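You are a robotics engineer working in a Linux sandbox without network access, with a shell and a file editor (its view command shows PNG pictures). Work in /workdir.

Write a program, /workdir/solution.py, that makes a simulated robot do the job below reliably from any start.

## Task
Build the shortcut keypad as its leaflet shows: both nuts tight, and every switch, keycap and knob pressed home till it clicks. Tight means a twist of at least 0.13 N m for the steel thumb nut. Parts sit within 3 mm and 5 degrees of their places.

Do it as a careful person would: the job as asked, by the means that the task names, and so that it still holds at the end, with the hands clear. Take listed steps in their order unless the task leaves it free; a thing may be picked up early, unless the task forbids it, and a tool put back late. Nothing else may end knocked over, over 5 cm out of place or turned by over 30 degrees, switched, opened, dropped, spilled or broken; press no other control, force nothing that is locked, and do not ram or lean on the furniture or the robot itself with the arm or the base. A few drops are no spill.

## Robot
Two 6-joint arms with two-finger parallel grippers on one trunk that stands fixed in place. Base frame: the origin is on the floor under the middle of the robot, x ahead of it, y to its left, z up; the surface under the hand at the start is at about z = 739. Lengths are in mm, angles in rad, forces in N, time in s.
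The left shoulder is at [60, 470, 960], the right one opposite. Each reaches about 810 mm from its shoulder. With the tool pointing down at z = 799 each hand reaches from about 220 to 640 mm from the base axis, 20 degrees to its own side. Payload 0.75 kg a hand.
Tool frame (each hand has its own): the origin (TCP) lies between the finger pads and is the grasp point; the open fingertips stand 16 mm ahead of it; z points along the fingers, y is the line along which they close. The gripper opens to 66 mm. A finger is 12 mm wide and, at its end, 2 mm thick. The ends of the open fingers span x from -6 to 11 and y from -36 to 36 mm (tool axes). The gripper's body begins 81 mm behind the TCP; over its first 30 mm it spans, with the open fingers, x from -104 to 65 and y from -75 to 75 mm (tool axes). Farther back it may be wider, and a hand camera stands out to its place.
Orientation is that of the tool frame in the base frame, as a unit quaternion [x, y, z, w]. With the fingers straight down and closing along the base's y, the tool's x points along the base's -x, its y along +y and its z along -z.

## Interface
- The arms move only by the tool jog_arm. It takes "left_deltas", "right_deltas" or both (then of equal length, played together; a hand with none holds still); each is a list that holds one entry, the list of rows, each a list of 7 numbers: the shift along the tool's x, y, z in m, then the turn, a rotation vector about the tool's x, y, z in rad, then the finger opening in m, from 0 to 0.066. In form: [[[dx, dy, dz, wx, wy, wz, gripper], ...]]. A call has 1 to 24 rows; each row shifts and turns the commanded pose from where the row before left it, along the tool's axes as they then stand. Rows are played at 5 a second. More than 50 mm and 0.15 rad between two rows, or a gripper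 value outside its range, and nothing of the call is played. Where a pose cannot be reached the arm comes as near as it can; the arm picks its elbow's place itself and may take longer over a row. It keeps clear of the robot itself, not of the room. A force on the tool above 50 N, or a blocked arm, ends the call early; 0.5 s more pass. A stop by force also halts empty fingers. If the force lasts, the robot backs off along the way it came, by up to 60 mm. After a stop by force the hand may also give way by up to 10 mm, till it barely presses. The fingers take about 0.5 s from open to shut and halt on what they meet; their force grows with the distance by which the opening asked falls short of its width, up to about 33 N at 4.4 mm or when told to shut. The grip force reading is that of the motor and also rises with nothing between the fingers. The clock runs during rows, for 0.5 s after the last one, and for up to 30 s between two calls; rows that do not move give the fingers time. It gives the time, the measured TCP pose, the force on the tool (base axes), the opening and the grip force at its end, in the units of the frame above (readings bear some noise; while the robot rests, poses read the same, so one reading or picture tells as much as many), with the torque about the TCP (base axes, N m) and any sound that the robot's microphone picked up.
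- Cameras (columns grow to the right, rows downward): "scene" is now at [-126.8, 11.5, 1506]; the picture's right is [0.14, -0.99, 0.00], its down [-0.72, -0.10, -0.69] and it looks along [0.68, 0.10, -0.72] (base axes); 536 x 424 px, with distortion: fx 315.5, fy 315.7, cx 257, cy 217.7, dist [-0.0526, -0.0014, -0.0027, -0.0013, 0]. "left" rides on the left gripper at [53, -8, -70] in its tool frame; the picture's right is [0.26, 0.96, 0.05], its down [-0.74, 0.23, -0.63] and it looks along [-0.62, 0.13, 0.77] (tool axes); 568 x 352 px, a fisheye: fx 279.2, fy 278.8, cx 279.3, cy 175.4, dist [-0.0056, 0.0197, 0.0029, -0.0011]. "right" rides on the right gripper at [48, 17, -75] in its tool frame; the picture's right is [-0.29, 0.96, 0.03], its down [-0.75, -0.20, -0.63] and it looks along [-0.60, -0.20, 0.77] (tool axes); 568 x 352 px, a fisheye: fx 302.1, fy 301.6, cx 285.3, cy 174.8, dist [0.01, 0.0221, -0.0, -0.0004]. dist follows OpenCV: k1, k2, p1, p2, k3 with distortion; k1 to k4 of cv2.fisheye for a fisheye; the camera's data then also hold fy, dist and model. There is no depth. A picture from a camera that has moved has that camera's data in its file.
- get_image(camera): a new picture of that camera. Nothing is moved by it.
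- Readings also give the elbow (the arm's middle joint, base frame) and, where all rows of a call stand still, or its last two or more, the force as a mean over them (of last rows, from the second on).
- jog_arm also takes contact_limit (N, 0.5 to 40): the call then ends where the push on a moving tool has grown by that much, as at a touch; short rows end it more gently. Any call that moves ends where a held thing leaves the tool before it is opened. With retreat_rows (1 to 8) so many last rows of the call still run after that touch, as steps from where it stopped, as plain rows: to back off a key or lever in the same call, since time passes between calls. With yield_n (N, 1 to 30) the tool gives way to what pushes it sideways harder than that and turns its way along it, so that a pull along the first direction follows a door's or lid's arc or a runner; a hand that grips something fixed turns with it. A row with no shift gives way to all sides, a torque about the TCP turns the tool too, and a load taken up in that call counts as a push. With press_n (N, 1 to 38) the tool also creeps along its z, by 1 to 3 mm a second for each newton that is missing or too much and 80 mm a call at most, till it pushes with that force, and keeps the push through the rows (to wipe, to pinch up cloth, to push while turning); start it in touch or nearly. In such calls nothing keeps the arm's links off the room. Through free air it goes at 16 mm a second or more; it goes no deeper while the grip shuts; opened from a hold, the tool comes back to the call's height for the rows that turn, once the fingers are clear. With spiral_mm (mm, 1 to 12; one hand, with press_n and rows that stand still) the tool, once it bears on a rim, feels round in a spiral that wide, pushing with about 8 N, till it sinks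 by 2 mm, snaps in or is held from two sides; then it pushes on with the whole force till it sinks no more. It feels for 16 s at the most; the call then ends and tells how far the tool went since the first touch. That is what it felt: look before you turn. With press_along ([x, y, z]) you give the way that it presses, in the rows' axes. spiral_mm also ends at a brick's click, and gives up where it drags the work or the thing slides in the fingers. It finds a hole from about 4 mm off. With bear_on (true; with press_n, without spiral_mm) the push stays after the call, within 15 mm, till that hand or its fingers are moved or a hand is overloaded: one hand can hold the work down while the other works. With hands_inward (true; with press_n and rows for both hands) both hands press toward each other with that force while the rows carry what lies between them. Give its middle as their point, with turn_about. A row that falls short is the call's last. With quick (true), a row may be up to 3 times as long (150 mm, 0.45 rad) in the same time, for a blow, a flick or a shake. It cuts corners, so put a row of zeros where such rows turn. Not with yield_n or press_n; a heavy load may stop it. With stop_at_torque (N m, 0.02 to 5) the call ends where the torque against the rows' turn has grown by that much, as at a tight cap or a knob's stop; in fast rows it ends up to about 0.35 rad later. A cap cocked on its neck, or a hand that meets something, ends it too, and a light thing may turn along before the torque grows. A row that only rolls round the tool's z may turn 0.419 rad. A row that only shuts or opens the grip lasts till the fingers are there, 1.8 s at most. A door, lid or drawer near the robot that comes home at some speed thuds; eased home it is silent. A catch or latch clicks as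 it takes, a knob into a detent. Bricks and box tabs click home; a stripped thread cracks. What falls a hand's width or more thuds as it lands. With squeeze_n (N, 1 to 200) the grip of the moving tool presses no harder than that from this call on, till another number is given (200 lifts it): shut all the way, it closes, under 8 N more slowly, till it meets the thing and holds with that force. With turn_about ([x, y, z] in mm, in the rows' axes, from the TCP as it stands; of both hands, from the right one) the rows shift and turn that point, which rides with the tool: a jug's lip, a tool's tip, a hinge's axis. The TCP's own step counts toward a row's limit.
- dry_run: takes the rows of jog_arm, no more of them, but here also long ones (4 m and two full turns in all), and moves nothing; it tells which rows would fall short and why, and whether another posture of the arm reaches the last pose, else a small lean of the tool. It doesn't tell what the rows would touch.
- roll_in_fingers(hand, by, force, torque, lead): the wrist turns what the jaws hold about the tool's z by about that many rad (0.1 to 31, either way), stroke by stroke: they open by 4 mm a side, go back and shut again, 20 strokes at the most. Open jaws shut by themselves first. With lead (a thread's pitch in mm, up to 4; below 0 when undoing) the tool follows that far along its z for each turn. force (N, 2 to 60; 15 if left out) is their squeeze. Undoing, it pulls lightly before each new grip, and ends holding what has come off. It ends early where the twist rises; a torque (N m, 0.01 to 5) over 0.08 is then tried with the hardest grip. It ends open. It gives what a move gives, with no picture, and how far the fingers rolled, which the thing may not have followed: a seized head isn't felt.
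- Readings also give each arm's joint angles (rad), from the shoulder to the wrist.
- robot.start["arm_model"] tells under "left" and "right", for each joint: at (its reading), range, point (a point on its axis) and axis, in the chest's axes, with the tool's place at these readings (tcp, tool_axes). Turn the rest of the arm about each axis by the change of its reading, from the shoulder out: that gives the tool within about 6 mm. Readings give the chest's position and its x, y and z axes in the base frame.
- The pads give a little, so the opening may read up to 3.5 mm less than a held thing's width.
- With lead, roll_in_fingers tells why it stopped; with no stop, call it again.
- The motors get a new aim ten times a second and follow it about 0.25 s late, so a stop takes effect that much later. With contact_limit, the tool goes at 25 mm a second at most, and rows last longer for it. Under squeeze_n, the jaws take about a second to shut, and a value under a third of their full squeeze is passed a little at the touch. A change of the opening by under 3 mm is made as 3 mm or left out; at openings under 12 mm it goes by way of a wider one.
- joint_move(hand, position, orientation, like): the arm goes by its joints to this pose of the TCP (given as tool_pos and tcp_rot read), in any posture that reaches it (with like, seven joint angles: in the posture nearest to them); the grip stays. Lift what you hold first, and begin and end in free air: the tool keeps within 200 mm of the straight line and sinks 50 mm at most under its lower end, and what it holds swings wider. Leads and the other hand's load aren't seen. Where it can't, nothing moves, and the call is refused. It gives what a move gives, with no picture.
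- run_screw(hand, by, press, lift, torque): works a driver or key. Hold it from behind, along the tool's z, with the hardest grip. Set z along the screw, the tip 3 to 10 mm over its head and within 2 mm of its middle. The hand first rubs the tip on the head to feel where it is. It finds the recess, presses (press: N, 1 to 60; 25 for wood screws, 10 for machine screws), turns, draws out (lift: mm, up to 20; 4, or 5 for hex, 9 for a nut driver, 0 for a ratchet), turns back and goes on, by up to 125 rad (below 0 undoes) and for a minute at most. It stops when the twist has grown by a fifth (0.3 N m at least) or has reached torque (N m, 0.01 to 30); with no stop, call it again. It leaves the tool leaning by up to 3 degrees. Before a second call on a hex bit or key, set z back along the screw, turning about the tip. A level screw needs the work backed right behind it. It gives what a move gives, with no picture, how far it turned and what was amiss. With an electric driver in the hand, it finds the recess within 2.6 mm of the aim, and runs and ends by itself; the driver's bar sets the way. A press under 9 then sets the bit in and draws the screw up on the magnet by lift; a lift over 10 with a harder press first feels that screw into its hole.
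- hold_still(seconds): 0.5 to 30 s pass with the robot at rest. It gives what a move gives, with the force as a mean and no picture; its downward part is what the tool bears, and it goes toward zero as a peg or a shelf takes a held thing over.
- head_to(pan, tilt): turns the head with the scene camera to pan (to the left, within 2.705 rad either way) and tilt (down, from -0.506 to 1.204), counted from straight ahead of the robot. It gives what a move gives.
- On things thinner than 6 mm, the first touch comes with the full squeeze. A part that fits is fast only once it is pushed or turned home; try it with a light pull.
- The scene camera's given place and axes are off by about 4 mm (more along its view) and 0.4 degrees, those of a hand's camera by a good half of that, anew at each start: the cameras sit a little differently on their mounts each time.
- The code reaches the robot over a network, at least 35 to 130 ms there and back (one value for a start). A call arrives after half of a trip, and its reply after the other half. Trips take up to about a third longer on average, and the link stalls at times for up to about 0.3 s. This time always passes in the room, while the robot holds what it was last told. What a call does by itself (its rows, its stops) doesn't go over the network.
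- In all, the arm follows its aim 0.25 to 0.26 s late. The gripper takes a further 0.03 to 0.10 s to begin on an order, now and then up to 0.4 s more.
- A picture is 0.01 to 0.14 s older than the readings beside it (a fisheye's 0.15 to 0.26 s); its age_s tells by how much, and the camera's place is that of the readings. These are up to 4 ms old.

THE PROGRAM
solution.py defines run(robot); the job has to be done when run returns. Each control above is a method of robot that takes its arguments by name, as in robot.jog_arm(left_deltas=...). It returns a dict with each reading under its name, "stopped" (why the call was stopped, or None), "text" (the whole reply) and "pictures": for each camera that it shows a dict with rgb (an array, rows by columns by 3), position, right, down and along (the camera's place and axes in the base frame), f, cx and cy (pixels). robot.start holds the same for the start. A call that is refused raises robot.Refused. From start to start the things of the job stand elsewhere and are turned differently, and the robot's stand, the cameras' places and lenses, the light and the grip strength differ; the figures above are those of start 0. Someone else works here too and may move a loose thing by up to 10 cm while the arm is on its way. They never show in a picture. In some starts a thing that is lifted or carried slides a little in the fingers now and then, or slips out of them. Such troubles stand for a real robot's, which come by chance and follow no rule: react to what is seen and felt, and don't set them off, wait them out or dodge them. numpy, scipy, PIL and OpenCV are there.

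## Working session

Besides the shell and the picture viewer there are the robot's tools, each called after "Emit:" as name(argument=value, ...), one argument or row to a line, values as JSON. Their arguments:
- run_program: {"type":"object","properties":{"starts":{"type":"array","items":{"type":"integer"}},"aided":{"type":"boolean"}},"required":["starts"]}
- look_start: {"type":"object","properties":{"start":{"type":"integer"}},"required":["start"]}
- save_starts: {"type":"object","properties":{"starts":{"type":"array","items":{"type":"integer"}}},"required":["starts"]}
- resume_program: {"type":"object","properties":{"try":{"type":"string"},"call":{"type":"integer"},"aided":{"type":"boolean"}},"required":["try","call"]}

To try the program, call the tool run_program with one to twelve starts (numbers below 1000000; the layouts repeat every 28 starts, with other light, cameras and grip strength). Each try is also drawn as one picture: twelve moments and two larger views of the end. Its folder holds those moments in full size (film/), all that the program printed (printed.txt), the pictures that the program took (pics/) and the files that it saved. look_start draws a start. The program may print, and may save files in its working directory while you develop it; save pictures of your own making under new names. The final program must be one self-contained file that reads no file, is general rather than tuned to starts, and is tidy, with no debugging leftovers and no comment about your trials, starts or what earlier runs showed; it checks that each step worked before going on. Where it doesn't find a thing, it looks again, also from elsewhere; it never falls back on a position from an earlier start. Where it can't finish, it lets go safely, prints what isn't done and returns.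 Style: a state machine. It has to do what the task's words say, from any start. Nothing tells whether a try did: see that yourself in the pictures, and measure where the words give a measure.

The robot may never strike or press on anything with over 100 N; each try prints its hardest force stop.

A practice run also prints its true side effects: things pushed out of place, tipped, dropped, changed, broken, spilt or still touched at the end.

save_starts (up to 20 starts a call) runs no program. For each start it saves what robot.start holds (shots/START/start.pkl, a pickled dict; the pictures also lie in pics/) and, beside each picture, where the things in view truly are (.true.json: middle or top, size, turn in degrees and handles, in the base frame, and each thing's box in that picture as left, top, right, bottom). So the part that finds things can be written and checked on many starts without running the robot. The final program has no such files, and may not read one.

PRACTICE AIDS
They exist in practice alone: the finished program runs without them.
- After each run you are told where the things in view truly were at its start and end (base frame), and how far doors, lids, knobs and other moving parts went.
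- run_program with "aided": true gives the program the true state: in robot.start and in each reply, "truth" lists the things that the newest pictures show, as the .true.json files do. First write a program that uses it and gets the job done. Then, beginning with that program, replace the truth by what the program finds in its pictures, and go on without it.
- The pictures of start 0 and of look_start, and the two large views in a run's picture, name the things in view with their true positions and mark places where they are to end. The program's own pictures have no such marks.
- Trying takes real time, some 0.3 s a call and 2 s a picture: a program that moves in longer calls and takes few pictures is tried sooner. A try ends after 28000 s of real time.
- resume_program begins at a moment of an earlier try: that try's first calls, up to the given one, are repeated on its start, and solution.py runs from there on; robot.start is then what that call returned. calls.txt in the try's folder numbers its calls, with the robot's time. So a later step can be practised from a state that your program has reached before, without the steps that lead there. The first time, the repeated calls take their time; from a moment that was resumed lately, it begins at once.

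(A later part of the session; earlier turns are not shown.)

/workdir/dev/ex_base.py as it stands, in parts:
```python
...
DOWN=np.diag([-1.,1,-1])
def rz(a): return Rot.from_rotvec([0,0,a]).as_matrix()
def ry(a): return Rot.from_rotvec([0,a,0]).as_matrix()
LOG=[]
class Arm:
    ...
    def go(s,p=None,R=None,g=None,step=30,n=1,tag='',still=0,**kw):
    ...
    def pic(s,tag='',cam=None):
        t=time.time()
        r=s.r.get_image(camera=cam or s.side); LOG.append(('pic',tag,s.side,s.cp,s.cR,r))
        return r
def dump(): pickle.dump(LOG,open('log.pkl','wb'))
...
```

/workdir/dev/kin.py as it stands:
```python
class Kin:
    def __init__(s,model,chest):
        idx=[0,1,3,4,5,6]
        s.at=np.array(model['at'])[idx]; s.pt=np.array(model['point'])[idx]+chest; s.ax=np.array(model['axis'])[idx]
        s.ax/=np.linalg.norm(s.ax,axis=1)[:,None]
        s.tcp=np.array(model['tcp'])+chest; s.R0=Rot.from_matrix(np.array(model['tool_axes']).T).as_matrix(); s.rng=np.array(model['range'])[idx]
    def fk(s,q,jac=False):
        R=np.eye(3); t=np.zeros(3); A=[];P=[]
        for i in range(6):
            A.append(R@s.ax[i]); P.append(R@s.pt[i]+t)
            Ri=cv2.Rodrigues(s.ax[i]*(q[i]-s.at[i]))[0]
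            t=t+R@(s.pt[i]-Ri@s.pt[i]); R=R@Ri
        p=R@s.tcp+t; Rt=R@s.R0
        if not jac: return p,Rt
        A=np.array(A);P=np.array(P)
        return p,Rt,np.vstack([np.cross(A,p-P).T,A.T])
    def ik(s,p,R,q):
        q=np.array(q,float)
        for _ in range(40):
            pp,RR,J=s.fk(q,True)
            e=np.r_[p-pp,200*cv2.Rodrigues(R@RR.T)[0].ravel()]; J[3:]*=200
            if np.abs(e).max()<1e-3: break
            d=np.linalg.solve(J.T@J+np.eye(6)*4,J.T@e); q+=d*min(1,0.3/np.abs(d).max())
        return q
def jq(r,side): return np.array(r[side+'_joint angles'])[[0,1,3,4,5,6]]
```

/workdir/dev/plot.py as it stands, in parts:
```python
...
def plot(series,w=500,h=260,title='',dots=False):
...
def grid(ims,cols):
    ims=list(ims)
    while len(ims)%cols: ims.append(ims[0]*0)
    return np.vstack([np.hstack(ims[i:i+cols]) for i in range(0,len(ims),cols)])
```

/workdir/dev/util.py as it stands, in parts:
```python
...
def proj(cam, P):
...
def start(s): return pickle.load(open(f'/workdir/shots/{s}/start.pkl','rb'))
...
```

Emit:
run_program(
  starts=[0],
  aided=true,
)

```text
start 0: the program ran to its end; ended at 86 s after 75 calls; force stops 0; side effects: none; picture: runs/006_start0/film.png
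truly, at the start (base frame, mm): keypad base middle [575.0, 106.0, 753.0], turned -76.0 degrees; keypad circuit board middle [401.0, -58.0, 749.0], turned -91.0 degrees; switch plate middle [367.0, 244.0, 762.0], turned -75.0 degrees; steel thumb nut middle [446.0, 207.0, 744.0], turned 48.0 degrees; steel thumb nut middle [393.0, 99.0, 744.0], turned -71.0 degrees; pink key switch middle [510.0, 263.0, 748.0], turned -145.0 degrees; orange key switch middle [465.0, 1.0, 748.0], turned -21.0 degrees; yellow key switch middle [437.0, 255.0, 748.0], turned 15.0 degrees; red key switch middle [591.0, 410.0, 748.0], turned 41.0 degrees; green key switch middle [428.0, 313.0, 748.0], turned -95.0 degrees; blue key switch middle [308.0, 205.0, 748.0], turned -52.0 degrees; white key switch middle [424.0, 392.0, 748.0], turned 22.0 degrees; pink keycap middle [600.0, 325.0, 744.0], turned 82.0 degrees; orange keycap middle [612.0, -80.0, 744.0], turned 96.0 degrees; yellow keycap middle [476.0, -33.0, 744.0], turned 4.0 degrees; red keycap middle [565.0, -49.0, 744.0], turned -130.0 degrees
truly, at the end (base frame, mm): keypad base middle [575.0, 106.0, 753.0], turned -76.0 degrees; keypad circuit board middle [401.0, -58.0, 749.0], turned -91.0 degrees; switch plate middle [367.0, 244.0, 762.0], turned -75.0 degrees; steel thumb nut middle [393.0, 99.0, 744.0], turned -71.0 degrees; orange key switch middle [465.0, 1.0, 748.0], turned -21.0 degrees; red key switch middle [591.0, 410.0, 748.0], turned 41.0 degrees; green key switch middle [428.0, 313.0, 748.0], turned -95.0 degrees; blue key switch middle [308.0, 205.0, 748.0], turned -52.0 degrees; white key switch middle [424.0, 392.0, 748.0], turned 22.0 degrees; pink keycap middle [600.0, 325.0, 744.0], turned 82.0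 degrees; orange keycap middle [612.0, -80.0, 744.0], turned 96.0 degrees; yellow keycap middle [476.0, -33.0, 744.0], turned 4.0 degrees; red keycap middle [565.0, -49.0, 744.0], turned -130.0 degrees; green keycap middle [462.0, 118.0, 744.0], turned -80.0 degrees; blue keycap middle [493.0, -101.0, 744.0], turned -108.0 degrees; white keycap middle [707.0, -217.0, 744.0], turned 17.0 degrees
```

```bash
cd /workdir; python3 - <<'E'
import pickle,cv2,numpy as np
LG=pickle.load(open('runs/006_start0/log.pkl','rb'))
P=[l for l in LG[1:] if l[0]=='pic']
ims=[]
for l in P[:11]:
    im=l[5]['pictures']['left']['rgb'][::-1,::-1,::-1]
    im=cv2.resize(im[105:255,215:365],None,fx=2.8,fy=2.8,interpolation=cv2.INTER_CUBIC); cv2.putText(im,l[1],(5,18),0,0.6,(0,255,255)); ims.append(im)
ims.append(ims[0]*0)
cv2.imwrite('tmp/a.png',np.vstack([np.hstack(ims[i:i+4]) for i in range(0,12,4)]))
ims=[]
for l in P[11:13]+P[14:]:
    im=l[5]['pictures']['left']['rgb'][::-1,::-1,::-1]
    im=cv2.resize(im,None,fx=1.4,fy=1.4,interpolation=cv2.INTER_CUBIC); ims.append(im)
cv2.imwrite('tmp/b.png',np.vstack([np.hstack(ims[i:i+2]) for i in range(0,6,2)]))
E
```

```text
(no output)
```

View /workdir/tmp/a.png

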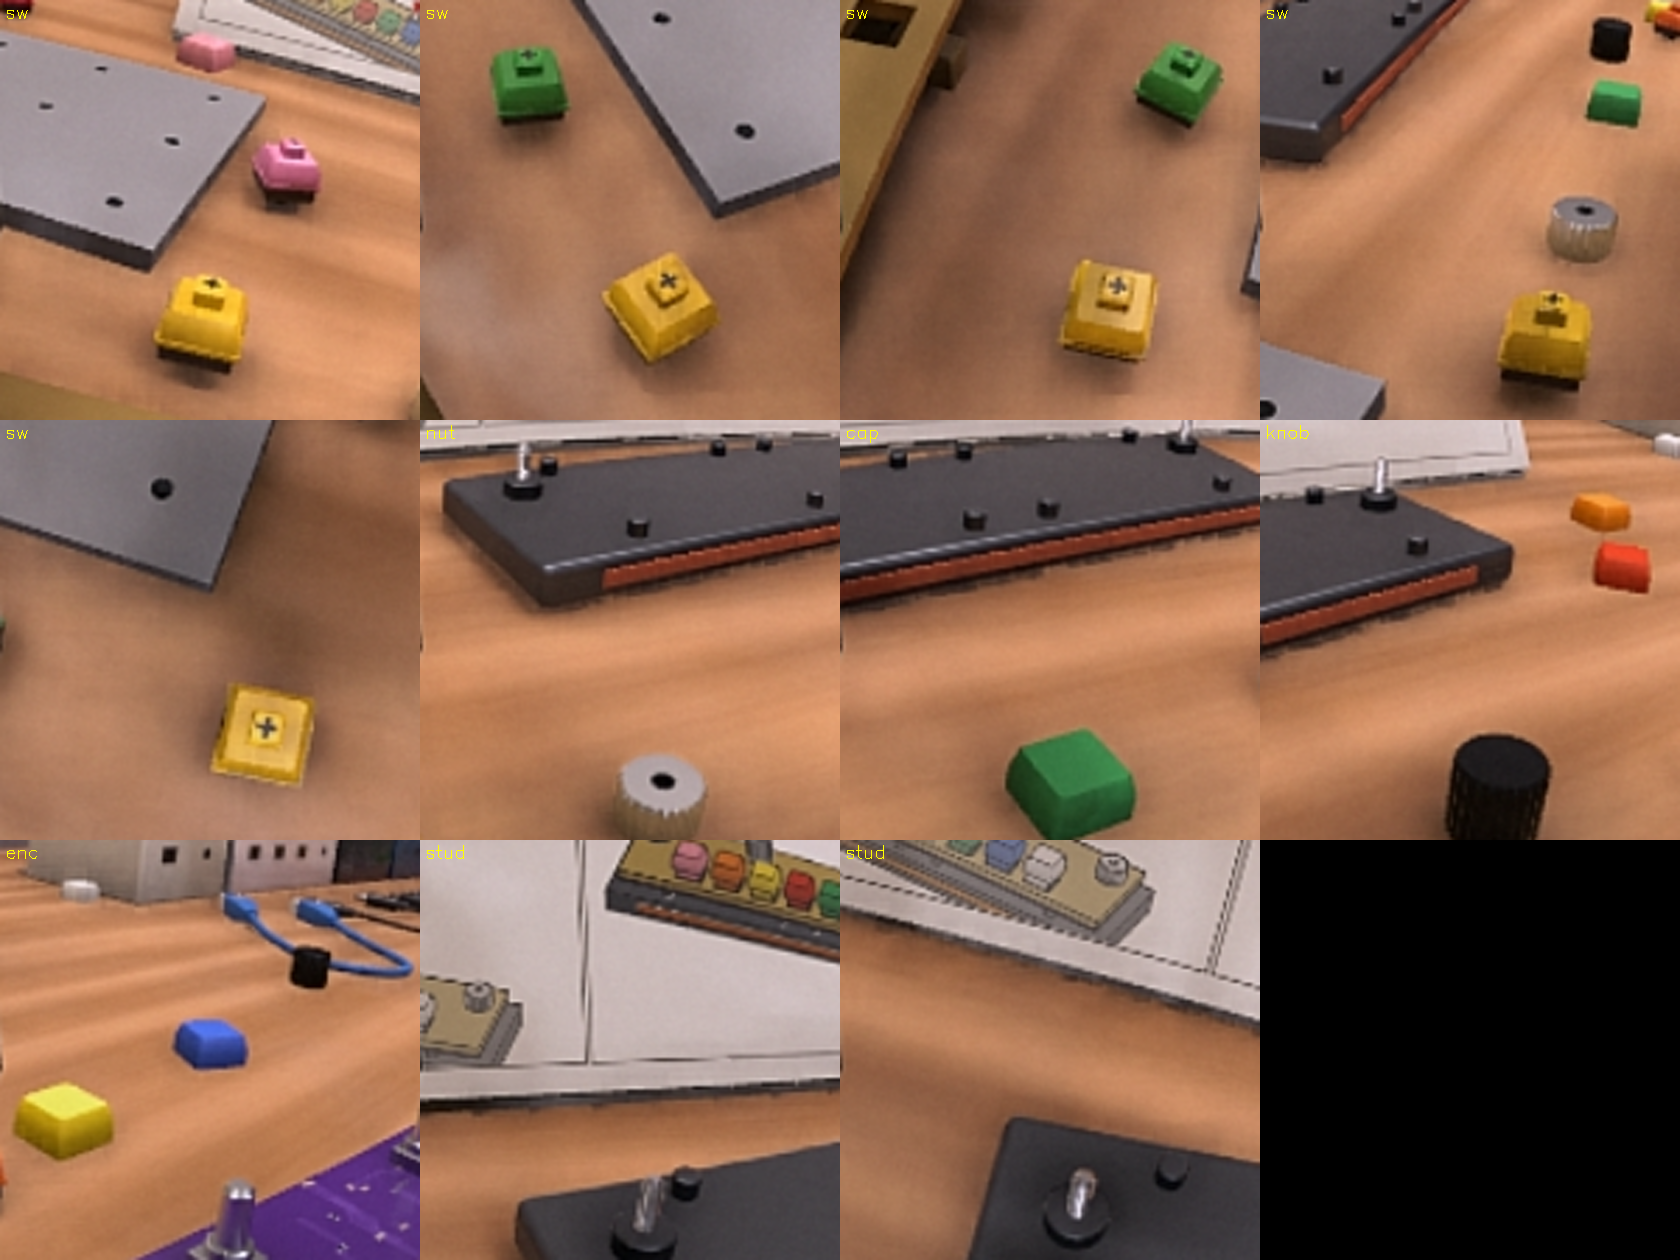

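View /workdir/tmp/b.png

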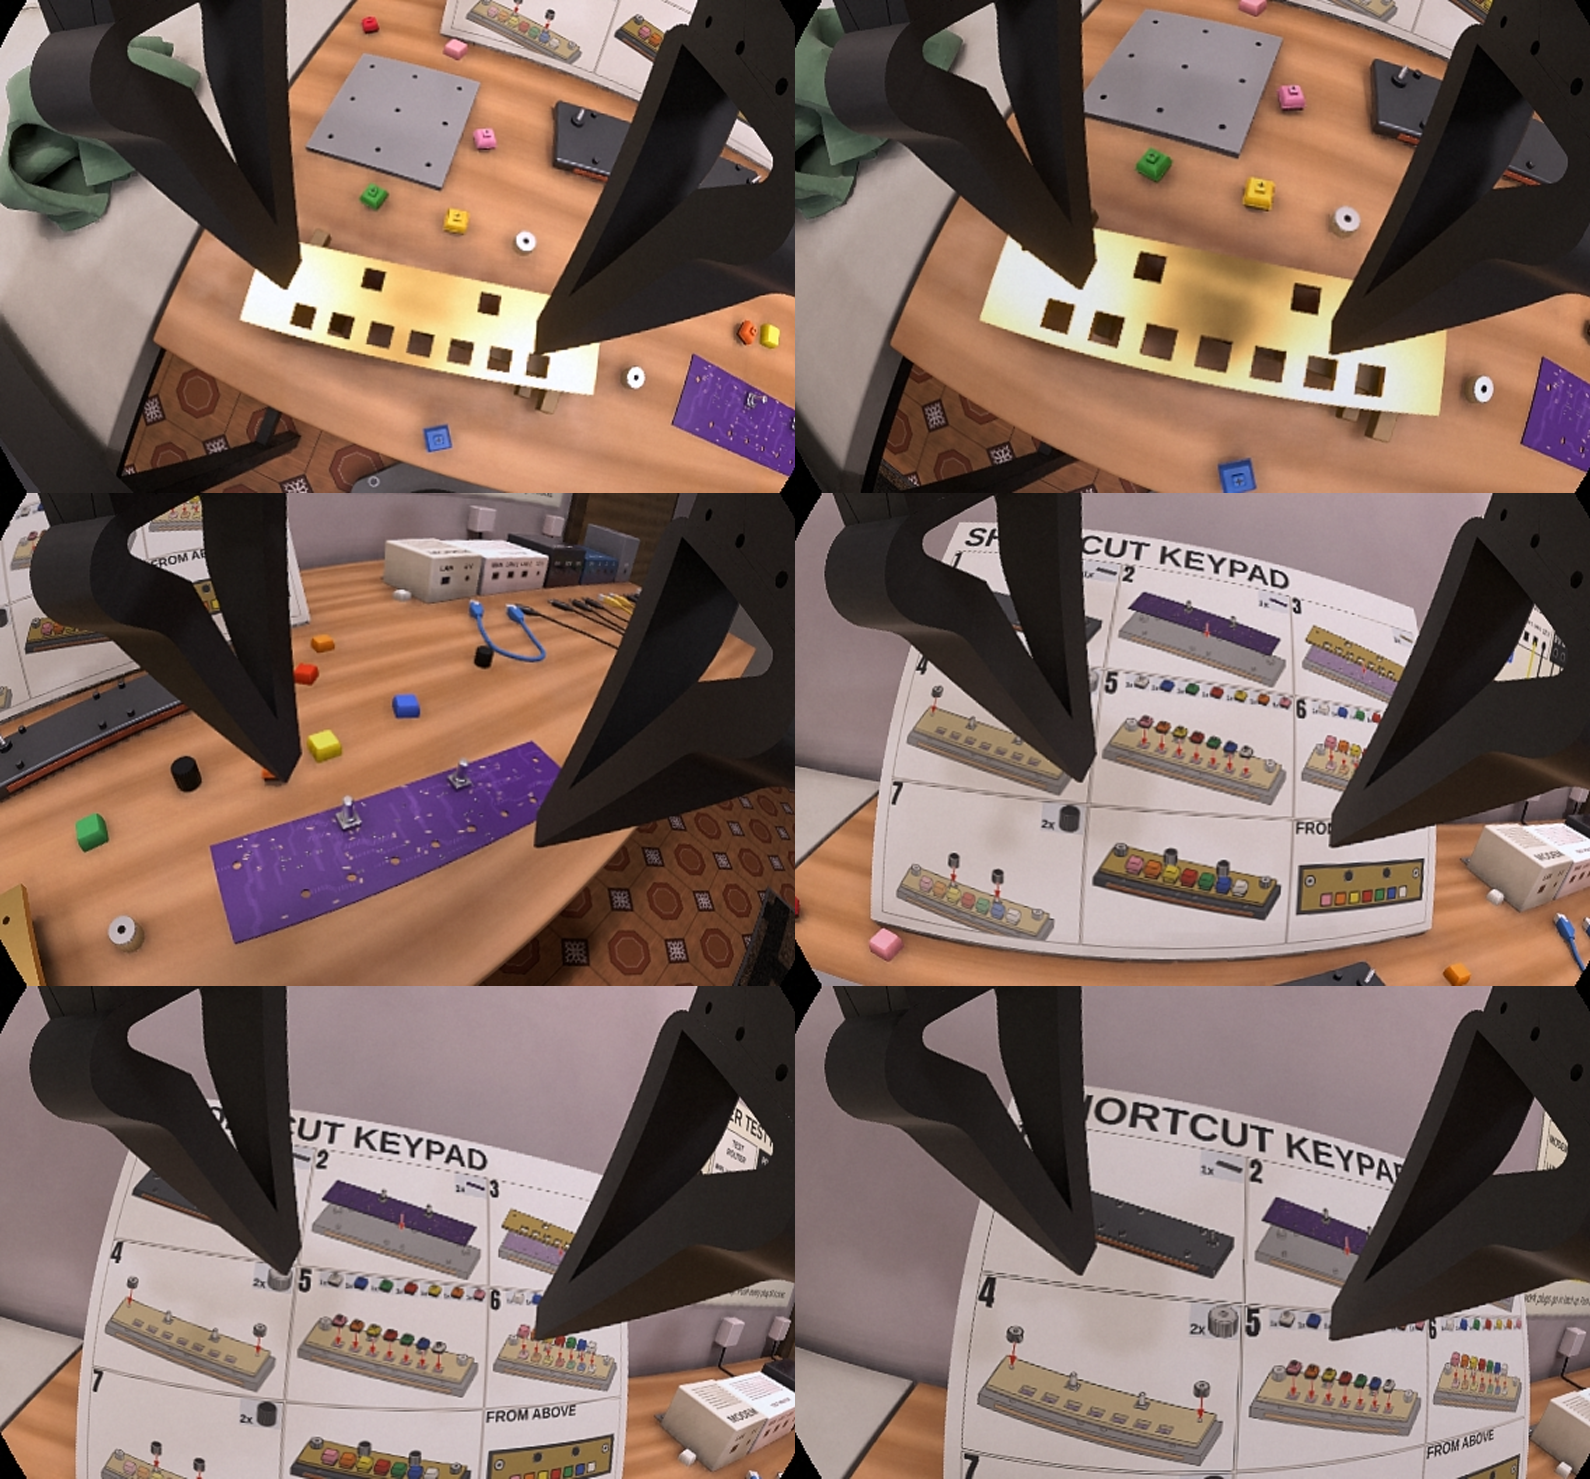

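```bash
cd /workdir; cat > dev/ex4.py <<'E'
def run(robot):
    L=Arm(robot,'left'); R=Arm(robot,'right')
    LOG.append(('start',robot.start))
    T={t['name']:t for t in robot.start['truth']}
    pl=T['switch plate']; c=np.array(pl['centre'])
    A,B=(L,R) if c[1]>0 else (R,L); sg=1 if A is L else -1
    B.go([300,-sg*400,1000])
    K=Kin(robot.start['arm_model'][A.side],np.array([0,0,960.]))
    cam=robot.start['pictures'][A.side]; ct=A.R.T@(cam['position']-A.p)
    rng=np.random.default_rng(1)
    n=0
    while n<30:
        az=rng.uniform(-110,110); tilt=rng.uniform(-15,25); dist=rng.uniform(170,260)
        Rr=rz(np.radians(az))@ry(np.radians(tilt))@DOWN
        if n<12: Rr=rz(np.radians(az))@DOWN
        d=-Rr@ct/np.linalg.norm(ct)
        p=c-d*dist-Rr@ct+np.r_[rng.uniform(-40,40,2),0]
        w=p-200*Rr[:,2]-[60,470*sg,960]
        if np.linalg.norm(w)>585 or p[2]<c[2]+60 or p[0]<230: continue
        A.go(p,Rr,still=2); r=A.pic('view'); r.update({k:v for k,v in A.last.items() if k!='pictures'}); n+=1
    Rr=ry(0.2)@DOWN; d=-Rr@ct/np.linalg.norm(ct)
    A.go(c-d*150-Rr@ct,Rr)
    q0=K.ik(A.cp,A.cR,jq(A.last,A.side))
    for j,amp in ((4,0.03),(3,0.03),(0,0.015),(1,-0.06),(2,0.04)):
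        e=np.eye(6)[j]
        for a in list(np.linspace(0,1,13))+list(np.linspace(1,0,13))[1:]:
            p,Rr=K.fk(q0+e*a*amp); A.go(p,Rr,still=1); r=A.pic('ramp%d'%j); r.update({k:v for k,v in A.last.items() if k!='pictures'})
    for l in LOG[1:]:
        if l[0]=='pic':
            c=l[5]['pictures'][A.side]; c['png']=cv2.imencode('.png',c.pop('rgb'))[1]
    dump()
E
cat dev/ex_base.py dev/kin.py dev/ex4.py > solution.py
```

```text
(no output)
```

Emit:
run_program(
  starts=[0,1,5],
  aided=true,
)

```text
start 0: the program ran to its end; ended at 226 s after 313 calls; force stops 0; side effects: none; picture: runs/007_start0/film.png
truly, at the start (base frame, mm): keypad base middle [575.0, 106.0, 753.0], turned -76.0 degrees; keypad circuit board middle [401.0, -58.0, 749.0], turned -91.0 degrees; switch plate middle [367.0, 244.0, 762.0], turned -75.0 degrees; steel thumb nut middle [446.0, 207.0, 744.0], turned 48.0 degrees; steel thumb nut middle [393.0, 99.0, 744.0], turned -71.0 degrees; pink key switch middle [510.0, 263.0, 748.0], turned -145.0 degrees; orange key switch middle [465.0, 1.0, 748.0], turned -21.0 degrees; yellow key switch middle [437.0, 255.0, 748.0], turned 15.0 degrees; red key switch middle [591.0, 410.0, 748.0], turned 41.0 degrees; green key switch middle [428.0, 313.0, 748.0], turned -95.0 degrees; blue key switch middle [308.0, 205.0, 748.0], turned -52.0 degrees; white key switch middle [424.0, 392.0, 748.0], turned 22.0 degrees; pink keycap middle [600.0, 325.0, 744.0], turned 82.0 degrees; orange keycap middle [612.0, -80.0, 744.0], turned 96.0 degrees; yellow keycap middle [476.0, -33.0, 744.0], turned 4.0 degrees; red keycap middle [565.0, -49.0, 744.0], turned -130.0 degrees
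truly, at the end (base frame, mm): keypad base middle [575.0, 106.0, 753.0], turned -76.0 degrees; keypad circuit board middle [401.0, -58.0, 749.0], turned -91.0 degrees; switch plate middle [367.0, 244.0, 762.0], turned -75.0 degrees; steel thumb nut middle [446.0, 207.0, 744.0], turned 48.0 degrees; steel thumb nut middle [393.0, 99.0, 744.0], turned -71.0 degrees; pink key switch middle [510.0, 263.0, 748.0], turned -145.0 degrees; orange key switch middle [465.0, 1.0, 748.0], turned -21.0 degrees; yellow key switch middle [437.0, 255.0, 748.0], turned 15.0 degrees; green key switch middle [428.0, 313.0, 748.0], turned -95.0 degrees; blue key switch middle [308.0, 205.0, 748.0], turned -52.0 degrees; white key switch middle [424.0, 392.0, 748.0], turned 22.0 degrees; pink keycap middle [600.0, 325.0, 744.0], turned 82.0 degrees; orange keycap middle [612.0, -80.0, 744.0], turned 96.0 degrees; yellow keycap middle [476.0, -33.0, 744.0], turned 4.0 degrees; red keycap middle [565.0, -49.0, 744.0], turned -130.0 degrees; green keycap middle [462.0, 118.0, 744.0], turned -80.0 degrees

start 1: the program ran to its end; ended at 219 s after 313 calls; force stops 0; side effects: none; picture: runs/007_start1/film.png
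truly, at the start (base frame, mm): keypad base middle [494.0, -1.0, 752.0], turned -85.0 degrees; keypad circuit board middle [346.0, 177.0, 757.0], turned -64.0 degrees; switch plate middle [314.0, -190.0, 749.0], turned 76.0 degrees; steel thumb nut middle [465.0, -174.0, 742.0], turned 56.0 degrees; steel thumb nut middle [572.0, 221.0, 742.0], turned -149.0 degrees; green key switch middle [416.0, 35.0, 746.0], turned 60.0 degrees; orange key switch middle [461.0, 257.0, 752.0], turned 134.0 degrees; yellow key switch middle [394.0, -56.0, 746.0], turned 91.0 degrees; red key switch middle [448.0, 192.0, 752.0], turned 60.0 degrees; pink key switch middle [591.0, 260.0, 746.0], turned 177.0 degrees; blue key switch middle [492.0, 200.0, 752.0], turned 117.0 degrees; white key switch middle [524.0, 286.0, 746.0], turned 114.0 degrees; green keycap middle [400.0, -214.0, 742.0], turned 123.0 degrees; orange keycap middle [565.0, 89.0, 742.0], turned 62.0 degrees; yellow keycap middle [435.0, -232.0, 742.0], turned 84.0 degrees; red keycap middle [569.0, -257.0, 742.0], turned -84.0 degrees
truly, at the end (base frame, mm): keypad base middle [494.0, -1.0, 752.0], turned -85.0 degrees; keypad circuit board middle [346.0, 177.0, 757.0], turned -64.0 degrees; switch plate middle [314.0, -190.0, 749.0], turned 76.0 degrees; steel thumb nut middle [465.0, -174.0, 742.0], turned 56.0 degrees; steel thumb nut middle [572.0, 221.0, 742.0], turned -149.0 degrees; green key switch middle [416.0, 35.0, 746.0], turned 60.0 degrees; orange key switch middle [461.0, 257.0, 752.0], turned 134.0 degrees; yellow key switch middle [394.0, -56.0, 746.0], turned 91.0 degrees; red key switch middle [448.0, 192.0, 752.0], turned 60.0 degrees; pink key switch middle [591.0, 260.0, 746.0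], turned 177.0 degrees; blue key switch middle [492.0, 200.0, 752.0], turned 117.0 degrees; white key switch middle [524.0, 286.0, 746.0], turned 114.0 degrees; green keycap middle [400.0, -214.0, 742.0], turned 123.0 degrees; orange keycap middle [565.0, 89.0, 742.0], turned 62.0 degrees; yellow keycap middle [435.0, -232.0, 742.0], turned 84.0 degrees; red keycap middle [569.0, -257.0, 742.0], turned -84.0 degrees

start 5: the program ran to its end; ended at 218 s after 313 calls; force stops 0; side effects: none; picture: runs/007_start5/film.png
truly, at the start (base frame, mm): keypad base middle [502.0, 78.0, 755.0], turned -74.0 degrees; keypad circuit board middle [366.0, -99.0, 751.0], turned 100.0 degrees; switch plate middle [313.0, 185.0, 762.0], turned -81.0 degrees; steel thumb nut middle [477.0, -75.0, 745.0], turned 101.0 degrees; steel thumb nut middle [429.0, 37.0, 745.0], turned -140.0 degrees; green key switch middle [597.0, 378.0, 749.0], turned -74.0 degrees; orange key switch middle [349.0, 308.0, 749.0], turned 137.0 degrees; yellow key switch middle [492.0, 279.0, 756.0], turned -127.0 degrees; red key switch middle [319.0, 352.0, 749.0], turned 132.0 degrees; blue key switch middle [359.0, 248.0, 749.0], turned -68.0 degrees; pink key switch middle [417.0, 199.0, 749.0], turned -58.0 degrees; white key switch middle [383.0, 114.0, 749.0], turned 74.0 degrees; green keycap middle [461.0, -269.0, 745.0], turned -53.0 degrees; orange keycap middle [506.0, -154.0, 745.0], turned 129.0 degrees; yellow keycap middle [602.0, -164.0, 745.0], turned -177.0 degrees; red keycap middle [301.0, -73.0, 745.0], turned -170.0 degrees
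truly, at the end (base frame, mm): keypad base middle [502.0, 78.0, 755.0], turned -74.0 degrees; keypad circuit board middle [366.0, -99.0, 751.0], turned 100.0 degrees; switch plate middle [313.0, 185.0, 762.0], turned -81.0 degrees; steel thumb nut middle [477.0, -75.0, 745.0], turned 101.0 degrees; steel thumb nut middle [429.0, 37.0, 745.0], turned -140.0 degrees; green key switch middle [597.0, 378.0, 749.0], turned -74.0 degrees; orange key switch middle [349.0, 308.0, 749.0], turned 137.0 degrees; yellow key switch middle [492.0, 279.0, 756.0], turned -127.0 degrees; red key switch middle [319.0, 352.0, 749.0], turned 132.0 degrees; blue key switch middle [359.0, 248.0, 749.0], turned -68.0 degrees; pink key switch middle [417.0, 199.0, 749.0], turned -58.0 degrees; white key switch middle [383.0, 114.0, 749.0], turned 74.0 degrees; green keycap middle [461.0, -269.0, 745.0], turned -53.0 degrees; orange keycap middle [506.0, -154.0, 745.0], turned 129.0 degrees; red keycap middle [301.0, -73.0, 745.0], turned -170.0 degrees; blue keycap middle [549.0, -183.0, 745.0], turned 102.0 degrees
```

```bash
cd /workdir; df -h . | tail -1; du -sh runs; cat > tmp/an.py <<'E'
import sys; sys.path.insert(0,'dev')
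from util import *
exec(open('dev/ex_base.py').read())
ims=[]
for s in (0,1,5):
    LG=pickle.load(open(f'runs/007_start{s}/log.pkl','rb'))
    T={t['name']:t for t in LG[0][1]['truth']}; pl=T['switch plate']
    P=[l for l in LG[1:] if l[0]=='pic']
    col=[]
    for l in P[0:7]+P[30:31]:
        cam=l[5]['pictures'][l[2]]; cam['rgb']=cv2.imdecode(cam['png'],1)
        u,v=np.meshgrid(np.arange(-140,140,.55),np.arange(50,-50,-.55))
        W=np.stack([u,v,0*u+2.4],-1)@rz(np.radians(pl['yaw'])).T+pl['centre']
        uv=proj(cam,W).astype(np.float32)
        im=cv2.remap(cam['rgb'],uv[...,0],uv[...,1],cv2.INTER_CUBIC)[...,::-1].copy()
        a,b=pl['size'][0]/2,pl['size'][1]/2
        cv2.rectangle(im,(int((140-a)/.55),int((50-b)/.55)),(int((140+a)/.55),int((50+b)/.55)),(0,255,0))
        col.append(im)
    ims.append(np.vstack(col))
cv2.imwrite('tmp/a.png',np.hstack(ims))
E
python3 tmp/an.py
```

```text
/dev/vda        252G  1.8G   80G   3% /
353M	runs
```

View /workdir/tmp/a.png

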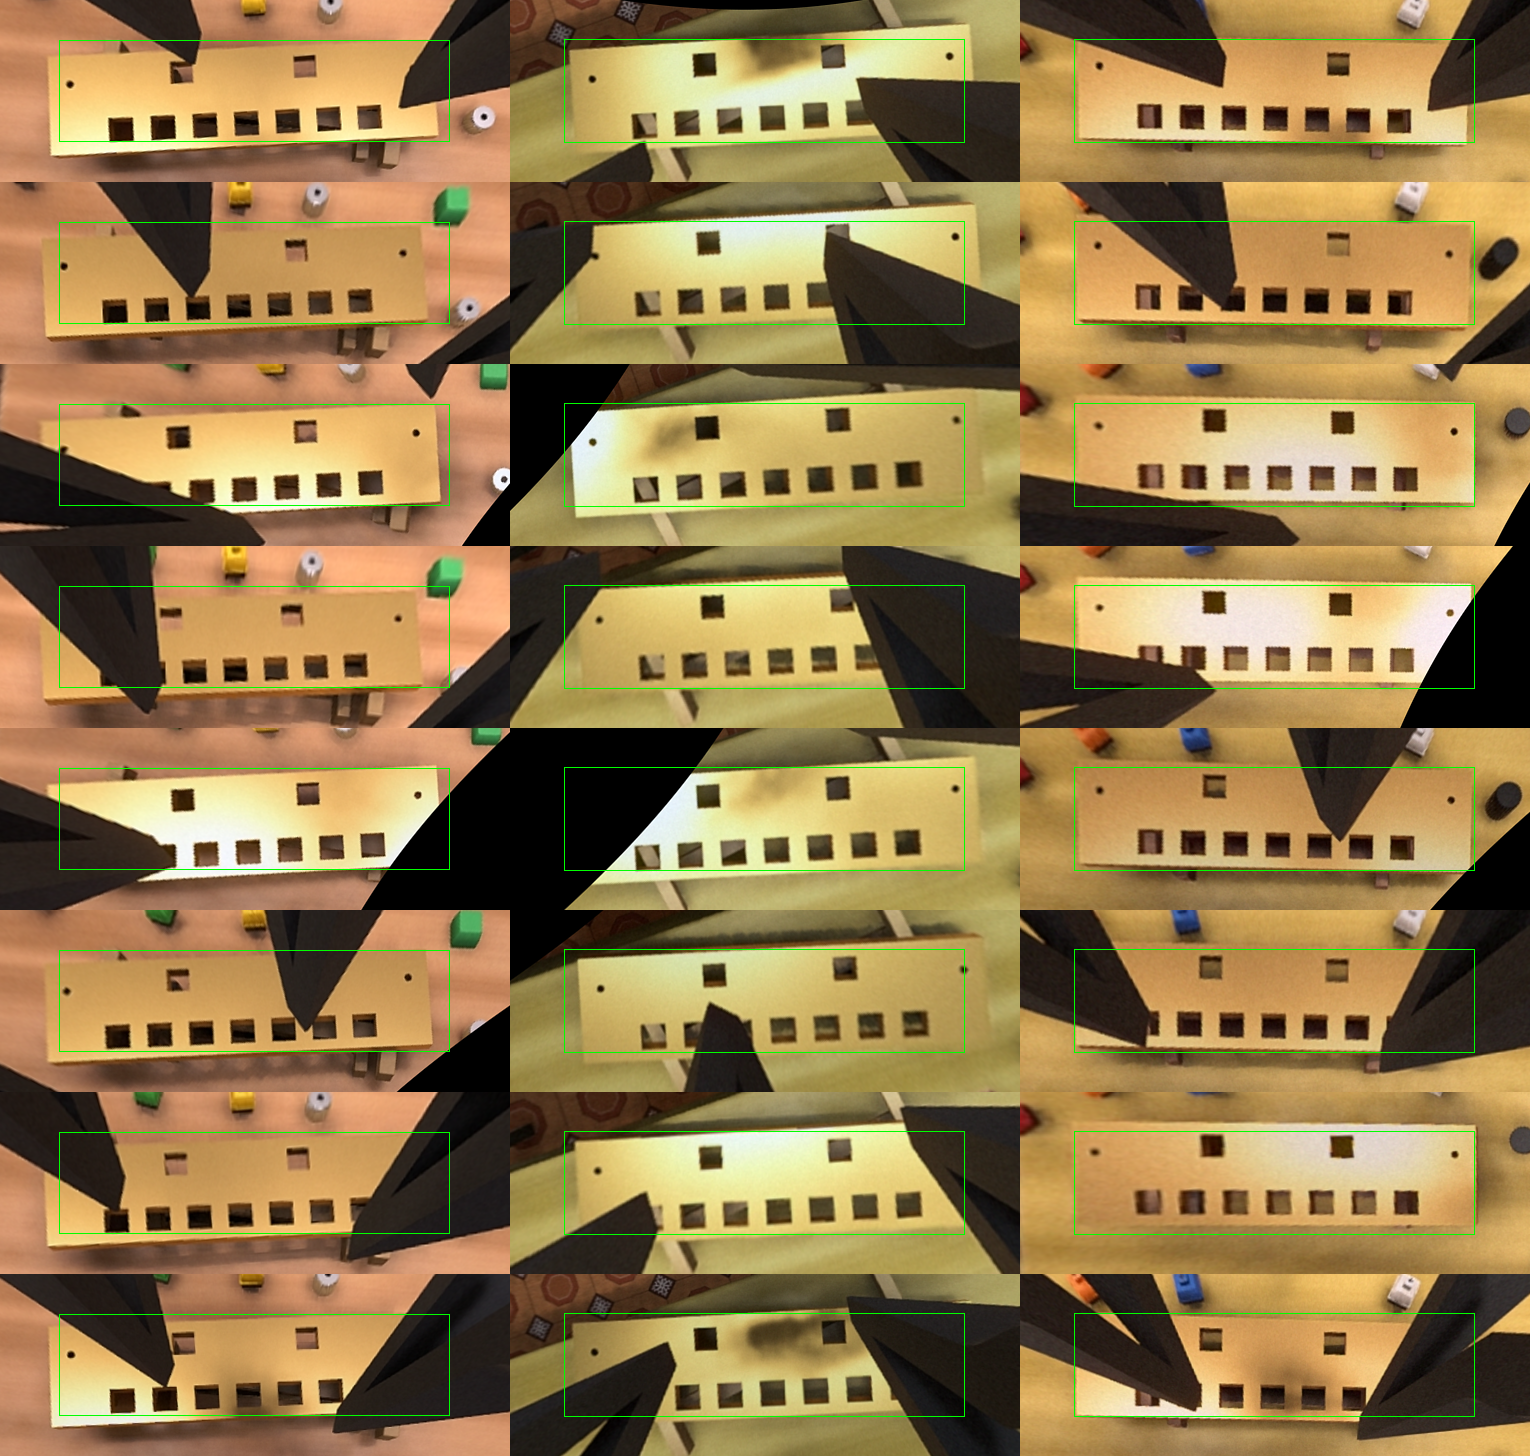

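```bash
cd /workdir; cat > dev/vis0.py <<'E'
def rv2R(v): return cv2.Rodrigues(np.asarray(v,float))[0]
def R2rv(R): return Rot.from_matrix(R).as_rotvec()
def mk(R=None,p=(0,0,0)):
    T=np.eye(4); T[:3,:3]=np.eye(3) if R is None else R; T[:3,3]=p; return T
def inv(T): return mk(T[:3,:3].T,-T[:3,:3].T@T[:3,3])
def ap(T,P): return np.asarray(P,float)@T[:3,:3].T+T[:3,3]
class View:
    def __init__(s,c):
        s.rgb=c['rgb'] if 'rgb' in c else cv2.imdecode(c['png'],1)
        s.c=c; s.T=mk(Rot.from_matrix(np.stack([c['right'],c['down'],c['along']],1)).as_matrix(),c['position'])
        s.img=cv2.GaussianBlur(s.rgb.astype(np.float32),(0,0),0.7)
        s.free=np.ones(s.rgb.shape[:2],np.uint8)
    def px(s,P):
        c=s.c;k=c['dist'];x,y,z=P[...,0],P[...,1],P[...,2]
        r=np.hypot(x,y)+1e-12; th=np.arctan2(r,z); t2=th*th
        td=th*(1+t2*(k[0]+t2*(k[1]+t2*(k[2]+t2*k[3]))))/r
        return np.stack([c['f']*x*td+c['cx'],c['fy']*y*td+c['cy']],-1)
    def sample(s,uv,img=None,interp=cv2.INTER_LINEAR):
        uv=uv.astype(np.float32); return cv2.remap(s.img if img is None else img,uv[...,0],uv[...,1],interp)
def rect(cx,cy,a,b,z,step,inset=1.0,nx=None,ny=None):
    P=[];N=[]
    nx=nx or max(2,int(2*a/step)); ny=ny or max(2,int(2*b/step))
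    for sg in (-1,1):
        for t in np.linspace(-a+inset,a-inset,nx): P.append([cx+t,cy+sg*b,z]); N.append([0,sg,0])
        for t in np.linspace(-b+inset,b-inset,ny): P.append([cx+sg*a,cy+t,z]); N.append([sg,0,0])
    return np.array(P,float),np.array(N,float)
def circ(cx,cy,r,z,n):
    a=np.arange(n)*2*np.pi/n; N=np.stack([np.cos(a),np.sin(a),0*a],1); return N*r+[cx,cy,z],N
def plate_model(g):
    hw,pitch,ky,kh,ex,ey,eh,sx,sy,sr=g
    parts=[rect(0,0,112,hw,0,4,nx=56,ny=14)]
    neg=lambda m:(m[0],-m[1])
    parts+=[neg(rect((i-3)*pitch,ky,kh,kh,0,2.5,2,5,5)) for i in range(7)]
    for sg in (-1,1): parts+=[neg(rect(sg*ex,ey,eh,eh,0,2.5,2,5,5)),neg(circ(sg*sx,sy,sr,0,10))]
    return np.vstack([p[0] for p in parts]),np.vstack([p[1] for p in parts])
def coarse(v,T,P,N,rad=22,angs=np.arange(-6,6.1,1.5),scales=(0.96,1,1.04)):
    a,b=np.abs(P[:,0]).max()*1.05+4,np.abs(P[:,1]).max()+16
    a=int(a);b=int(b)
    x,y=np.meshgrid(np.arange(-a-rad,a+rad+1.),np.arange(-b-rad,b+rad+1.))
    uv=v.px(ap(T,np.stack([x,y,0*x],-1))); im=v.sample(uv); ok=cv2.erode(v.sample(uv,v.free),np.ones((5,5)))
    gx=np.linalg.norm(cv2.Sobel(im,-1,1,0),axis=2)/8; gy=np.linalg.norm(cv2.Sobel(im,-1,0,1),axis=2)/8
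    F=(gx**2-gy**2)/(gx**2+gy**2+8**2)*ok; F=cv2.GaussianBlur(F.astype(np.float32),(0,0),1.0)
    best=(-1e9,)
    for an in angs:
      for sc in scales:
        Q=P@rz(np.radians(an)).T*sc; tp=np.zeros((2*b+1,2*a+1),np.float32)
        np.add.at(tp,(np.round(Q[:,1]+b).astype(int),np.round(Q[:,0]+a).astype(int)),N[:,0]**2-N[:,1]**2)
        _,m,_,loc=cv2.minMaxLoc(cv2.matchTemplate(F,tp,cv2.TM_CCORR))
        if m>best[0]: best=(m,an,sc,loc)
    T=T@mk(rz(np.radians(best[1])),[best[3][0]-rad,best[3][1]-rad,0]); T[:3,3]/=best[2]
    return T
def match(v,T,P,N,S):
    C=ap(T,P); uv=v.px(C); t=v.px(ap(T,P+0.2*np.cross([0,0,1],N)))-uv; t/=np.linalg.norm(t,axis=1)[:,None]
    n=np.stack([t[:,1],-t[:,0]],1); n*=np.sign(((v.px(ap(T,P+0.2*N))-uv)*n).sum(1))[:,None]
    o=np.arange(-S-1,S+1.01,0.5); U=uv[:,None]+o[None,:,None]*n[:,None]
    pr=sum(v.sample(U+k*t[:,None]) for k in (-1,0,1))/3; ok=v.sample(U,v.free,cv2.INTER_NEAREST).min(1)>0
    g=np.linalg.norm(pr[:,2:]-pr[:,:-2],axis=2); o=o[1:-1]
    pk=(g[:,1:-1]>=g[:,:-2])&(g[:,1:-1]>g[:,2:]); sc=np.where(pk,np.sqrt(g[:,1:-1])*np.exp(-0.5*(o[1:-1]/S)**2),0)
    i=sc.argmax(1)+1; r=np.arange(len(P)); a,b,c=g[r,i-1],g[r,i],g[r,i+1]
    d=o[i]+0.25*(a-c)/np.minimum(a-2*b+c,-1e-6)*(sc.max(1)>0)
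    w=ok*(sc.max(1)>0)*b**2/(b**2+8**2)*(b>3)
    return uv+d[:,None]*n,n,w,ok
def refine(v,T,P,N,sched=(6,4,3,2,2)):
    for S in sched:
        e,n,w,ok=match(v,T,P,N,S)
        for _ in range(3):
            f=lambda T:((v.px(ap(T,P))-e)*n).sum(1)
            r=f(T); h=np.array([.01]*3+[1e-4]*3)
            J=np.stack([(f(T@mk(rv2R(d[3:]),d[:3]))-r)/d.sum() for d in np.diag(h)],1)
            W=w/(1+(r/(S*0.22))**2)**2
            d=-np.linalg.solve((J.T*W)@J+np.diag([1e-3]*3+[30]*3),(J.T*W)@r); T=T@mk(rv2R(d[3:]),d[:3])
    return T,(e,n,W,r,ok)
E
cat > tmp/an.py <<'E'
exec(open('dev/ex_base.py').read()); exec(open('dev/kin.py').read()); exec(open('dev/vis0.py').read())
from scipy.optimize import least_squares
g=np.array([29,24,-17.5,7.1,36,16,6.5,100,13,2.3])
def load(s):
    LG=pickle.load(open(f'runs/007_start{s}/log.pkl','rb'))
    T={t['name']:t for t in LG[0][1]['truth']}; pl=T['switch plate']; sc=pl['size'][0]/224
    W=mk(rz(np.radians(pl['yaw'])),np.array(pl['centre'])+[0,0,2.4])
    P=[l for l in LG[1:] if l[0]=='pic']; V=[View(l[5]['pictures'][l[2]]) for l in P]
    mx=np.percentile([v.rgb.max(2) for v in V[:30]],70,axis=0); free=cv2.erode((mx>85).astype(np.uint8),np.ones((7,7)))
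    for v in V: v.free=free
    return LG,W,sc,P,V
if __name__=='__main__':
  for s in (0,1,5):
    LG,W,sc,PP,V=load(s)
    Ts=[]
    for v in V[:30]:
        P,N=plate_model(g); T=inv(v.T)@W; T[:3,3]/=sc; Ts.append(coarse(v,T,P,N))
    for it in range(4):
        P,N=plate_model(g); A=np.zeros((10,10)); b=np.zeros(10); q=[]
        for i,v in enumerate(V[:30]):
            Ts[i],(e,n,Wt,r,ok)=refine(v,Ts[i],P,N,(6,4,3,2,2) if it==0 else (3,2)); T=Ts[i]
            f=lambda T,P:((v.px(ap(T,P))-e)*n).sum(1)
            r=f(T,P); J=np.stack([(f(T@mk(rv2R(d[3:]),d[:3]),P)-r)/d.sum() for d in np.diag([.01]*3+[1e-4]*3)],1)
            G=np.stack([(f(T,plate_model(g+d)[0])-r)/.01 for d in np.eye(10)*.01],1)
            G=G-J@np.linalg.solve((J.T*Wt)@J,(J.T*Wt)@G); A+=(G.T*Wt)@G; b+=(G.T*Wt)@r; q.append(Wt.sum()/ok.sum())
        g=g-1.3*np.linalg.solve(A,b)
    print(s,g,np.array(q).min(),np.mean(q))
    out=[]
    P,N=plate_model(g)
    for i,v in enumerate(V):
        if i<30: T=Ts[i]
        elif i==30: T=inv(v.T)@W; T[:3,3]/=sc; T=refine(v,coarse(v,T,P,N),P,N)[0]
        else: D=inv(v.T)@V[i-1].T; D[:3,3]/=sc; T=refine(v,D@T,P,N)[0]
        Tm=T.copy(); Tm[:3,3]*=sc
        r={k:x for k,x in PP[i][5].items() if k!='pictures'}
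        out.append((PP[i][1],PP[i][2],PP[i][3],PP[i][4],r,v.T,W@inv(Tm)))
    st=LG[0][1]; [c.pop('rgb') for c in st['pictures'].values()]
    pickle.dump((st,W,out),open(f'tmp/true{s}.pkl','wb'))
E
time python3 tmp/an.py
```

```text
0 [ 29.11  23.99 -15.97   6.92  36.02  16.04   6.42  99.99  12.02   1.93] 0.6707911575917833 0.7960205117459225
1 [ 29.11  23.99 -16.02   6.86  35.98  15.95   6.37  99.93  11.94   1.84] 0.6655480269155889 0.7685186518477801
5 [ 29.12  23.98 -16.     6.87  35.98  16.04   6.36  99.96  12.04   1.86] 0.674127472659016 0.7907363715002498
real	0m13.271s
user	0m12.660s
sys	0m0.789s
```

```bash
cd /workdir; cp tmp/an.py dev/an_true.py; cat > tmp/an2.py <<'E'
exec(open('dev/ex_base.py').read()); exec(open('dev/kin.py').read()); exec(open('dev/vis0.py').read()); exec(open('dev/plot.py').read())
from scipy.optimize import least_squares
ims=[]
for s in (0,1,5):
    st,W,out=pickle.load(open(f'tmp/true{s}.pkl','rb'))
    side=out[0][1]; K=Kin(st['arm_model'][side],np.array([0,0,960.]))
    tools=[mk(Rot.from_quat(o[4][side+'_tcp_rot']).as_matrix(),o[4][side+'_tool_pos']) for o in out]
    X=[inv(t)@o[5] for t,o in zip(tools,out)]
    Xm=mk(Rot.from_matrix([x[:3,:3] for x in X]).mean().as_matrix(),np.mean([x[:3,3] for x in X],0))
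    print(s,side,'cam in tool',Xm[:3,3],np.std([x[:3,3] for x in X],0))
    qr=[];qt=[];qc=[]
    for o in out:
        q=jq(o[4],side); a=o[5]@inv(Xm); b=o[6]@inv(Xm)
        qr.append(K.ik(a[:3,3],a[:3,:3],q)); qt.append(K.ik(b[:3,3],b[:3,:3],q)); qc.append(K.ik(o[2],o[3],q))
    qr,qt,qc=map(np.array,(qr,qt,qc)); qj=np.array([jq(o[4],side) for o in out])
    print(' q(cam)-q(read)',(qr-qj).std(0)*1000)
    print(' dq mean',(qt-qr)[:30].mean(0)*1000,'std',(qt-qr)[:30].std(0)*1000)
    def res(x,full=False):
        r=[]
        for i in range(30):
            p,R,J=K.fk(qr[i],True)
            dq=x[:6]+x[12:18]*J[2]/500+x[18:24]*np.sign(qr[i]-qr[i-1] if i else 0)
            T=mk(*K.fk(qr[i]+dq)[::-1])@mk(rv2R(x[9:12]),x[6:9]*1000)
            B=out[i][6]@inv(Xm)
            r.append(np.r_[ap(T,[0,0,100])-ap(B,[0,0,100]),200*R2rv(T[:3,:3]@B[:3,:3].T)])
        r=np.array(r)
        return r if full else np.r_[r.ravel(),x/sig]
    for nm,sig in (('off',np.r_[[.1]*6,[.003]*6,[1e-6]*12]),('off+sag',np.r_[[.1]*6,[.003]*6,[.03]*6,[1e-6]*6]),('off+sag+lash',np.r_[[.1]*6,[.003]*6,[.03]*6,[.01]*6])):
        x=least_squares(res,np.zeros(24),x_scale=sig).x
        print(' ',nm,'rms',res(x,True).std(0)); print('    ',x.reshape(4,6).__mul__(1000).round(1).tolist())
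    for k,j in enumerate((4,3,0,1,2)):
        sl=slice(30+25*k,55+25*k); z=qc[sl,j][0]
        ims.append(plot([(qc[sl,j]-z)*1000,(qr[sl,j]-z)*1000,(qt[sl,j]-z-(qt-qr)[sl,j].mean())*1000],w=330,h=220,title=f's{s} j{j}'))
    for k,j in enumerate((4,3,0,1,2)):
        sl=slice(30+25*k,55+25*k)
        a=np.array([(o[5]@inv(Xm))[:3,3] for o in out[sl]]); b=np.array([(o[6]@inv(Xm))[:3,3] for o in out[sl]]); d=b-a; d-=d.mean(0)
        ims.append(plot(list(d.T),w=330,h=220,title=f's{s} j{j} true-read xyz'))
cv2.imwrite('tmp/a.png',grid(ims,5))
E
python3 tmp/an2.py
```

```text
0 left cam in tool [ 53.83  -8.06 -68.86] [0.16 0.15 0.15]
 q(cam)-q(read) [0.66 0.57 0.73 0.99 0.8  0.75]
 dq mean [ 18.32 -22.    24.33 -18.26 -39.09 -28.93] std [4.54 4.3  5.12 7.73 5.42 9.54]
  off rms [0.51 0.87 0.4  0.42 0.54 0.41]
     [[14.5, -15.9, 27.5, -13.2, -49.5, -36.4], [0.5, -0.4, -2.8, -4.9, -0.5, 0.0], [-0.0, -0.0, -0.0, -0.0, 0.0, -0.0], [0.0, 0.0, -0.0, -0.0, 0.0, -0.0]]
  off+sag rms [0.41 0.67 0.42 0.51 0.49 0.37]
     [[14.4, -23.2, 19.9, -13.7, -48.7, -36.3], [0.6, -0.5, -2.3, -4.6, 0.3, 0.0], [-0.0, -8.3, -16.2, -22.5, 17.5, -0.0], [0.0, 0.0, -0.0, -0.0, 0.0, -0.0]]
  off+sag+lash rms [0.44 0.56 0.36 0.52 0.49 0.37]
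     [[14.5, -21.6, 24.1, -13.6, -50.0, -36.4], [0.5, -0.5, -2.7, -4.8, 0.2, 0.0], [0.0, -7.3, -8.2, -17.4, 8.9, -0.0], [0.4, -0.4, -0.6, -0.1, 0.4, -0.8]]
1 right cam in tool [ 43.31  16.29 -70.19] [0.18 0.18 0.15]
 q(cam)-q(read) [0.64 0.61 0.67 0.66 0.82 0.76]
 dq mean [ -9.24  13.02 -14.92   0.84  23.86  53.37] std [2.87 3.41 5.66 7.17 3.62 3.75]
  off rms [0.38 0.55 0.5  0.31 0.56 0.31]
     [[-11.3, 8.4, -11.8, 3.0, 27.9, 50.1], [-0.6, 2.5, 1.0, -3.9, -4.1, 0.0], [-0.0, 0.0, 0.0, 0.0, 0.0, -0.0], [-0.0, -0.0, -0.0, 0.0, -0.0, -0.0]]
  off+sag rms [0.36 0.46 0.5  0.3  0.49 0.27]
     [[-11.2, 14.7, -8.6, 3.2, 24.9, 50.0], [-0.8, 2.4, -0.0, -3.7, -4.8, 0.0], [0.0, 5.2, 4.7, 27.9, 9.0, -0.0], [-0.0, -0.0, -0.0, 0.0, -0.0, -0.0]]
  off+sag+lash rms [0.34 0.4  0.49 0.3  0.48 0.28]
     [[-11.2, 15.8, -8.3, 3.2, 24.0, 50.0], [-0.7, 2.4, -0.3, -3.6, -4.9, 0.0], [-0.0, 6.1, 5.0, 29.4, 13.9, -0.0], [-0.6, -0.3, -0.5, -0.2, -0.2, -0.3]]
5 left cam in tool [ 46.26 -12.29 -69.26] [0.2  0.19 0.18]
 q(cam)-q(read) [0.61 0.82 1.07 0.71 0.85 0.62]
 dq mean [-17.2  -16.34   2.33  41.86   8.33 -28.42] std [4.8  4.43 6.76 5.89 5.46 7.46]
  off rms [0.15 0.24 0.25 0.25 0.4  0.12]
     [[-15.2, -9.1, 10.9, 41.0, -9.6, -26.7], [-1.1, 0.3, -5.1, -2.0, 4.3, 0.0], [-0.0, -0.0, -0.0, -0.0, 0.0, -0.0], [0.0, 0.0, -0.0, 0.0, 0.0, 0.0]]
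  off+sag rms [0.16 0.22 0.22 0.26 0.4  0.12]
     [[-15.3, -12.0, 11.0, 40.9, -8.9, -26.6], [-1.1, 0.3, -4.9, -1.9, 4.5, 0.0], [0.0, -3.0, 0.5, -4.4, -1.2, -0.0], [0.0, 0.0, -0.0, 0.0, 0.0, 0.0]]
  off+sag+lash rms [0.18 0.2  0.22 0.26 0.4  0.12]
     [[-15.2, -11.6, 11.4, 40.9, -8.9, -26.6], [-1.1, 0.3, -4.9, -1.9, 4.5, 0.0], [0.0, -2.4, 1.3, -5.4, -2.3, -0.0], [0.2, 0.1, -0.0, 0.1, 0.1, 0.1]]
```

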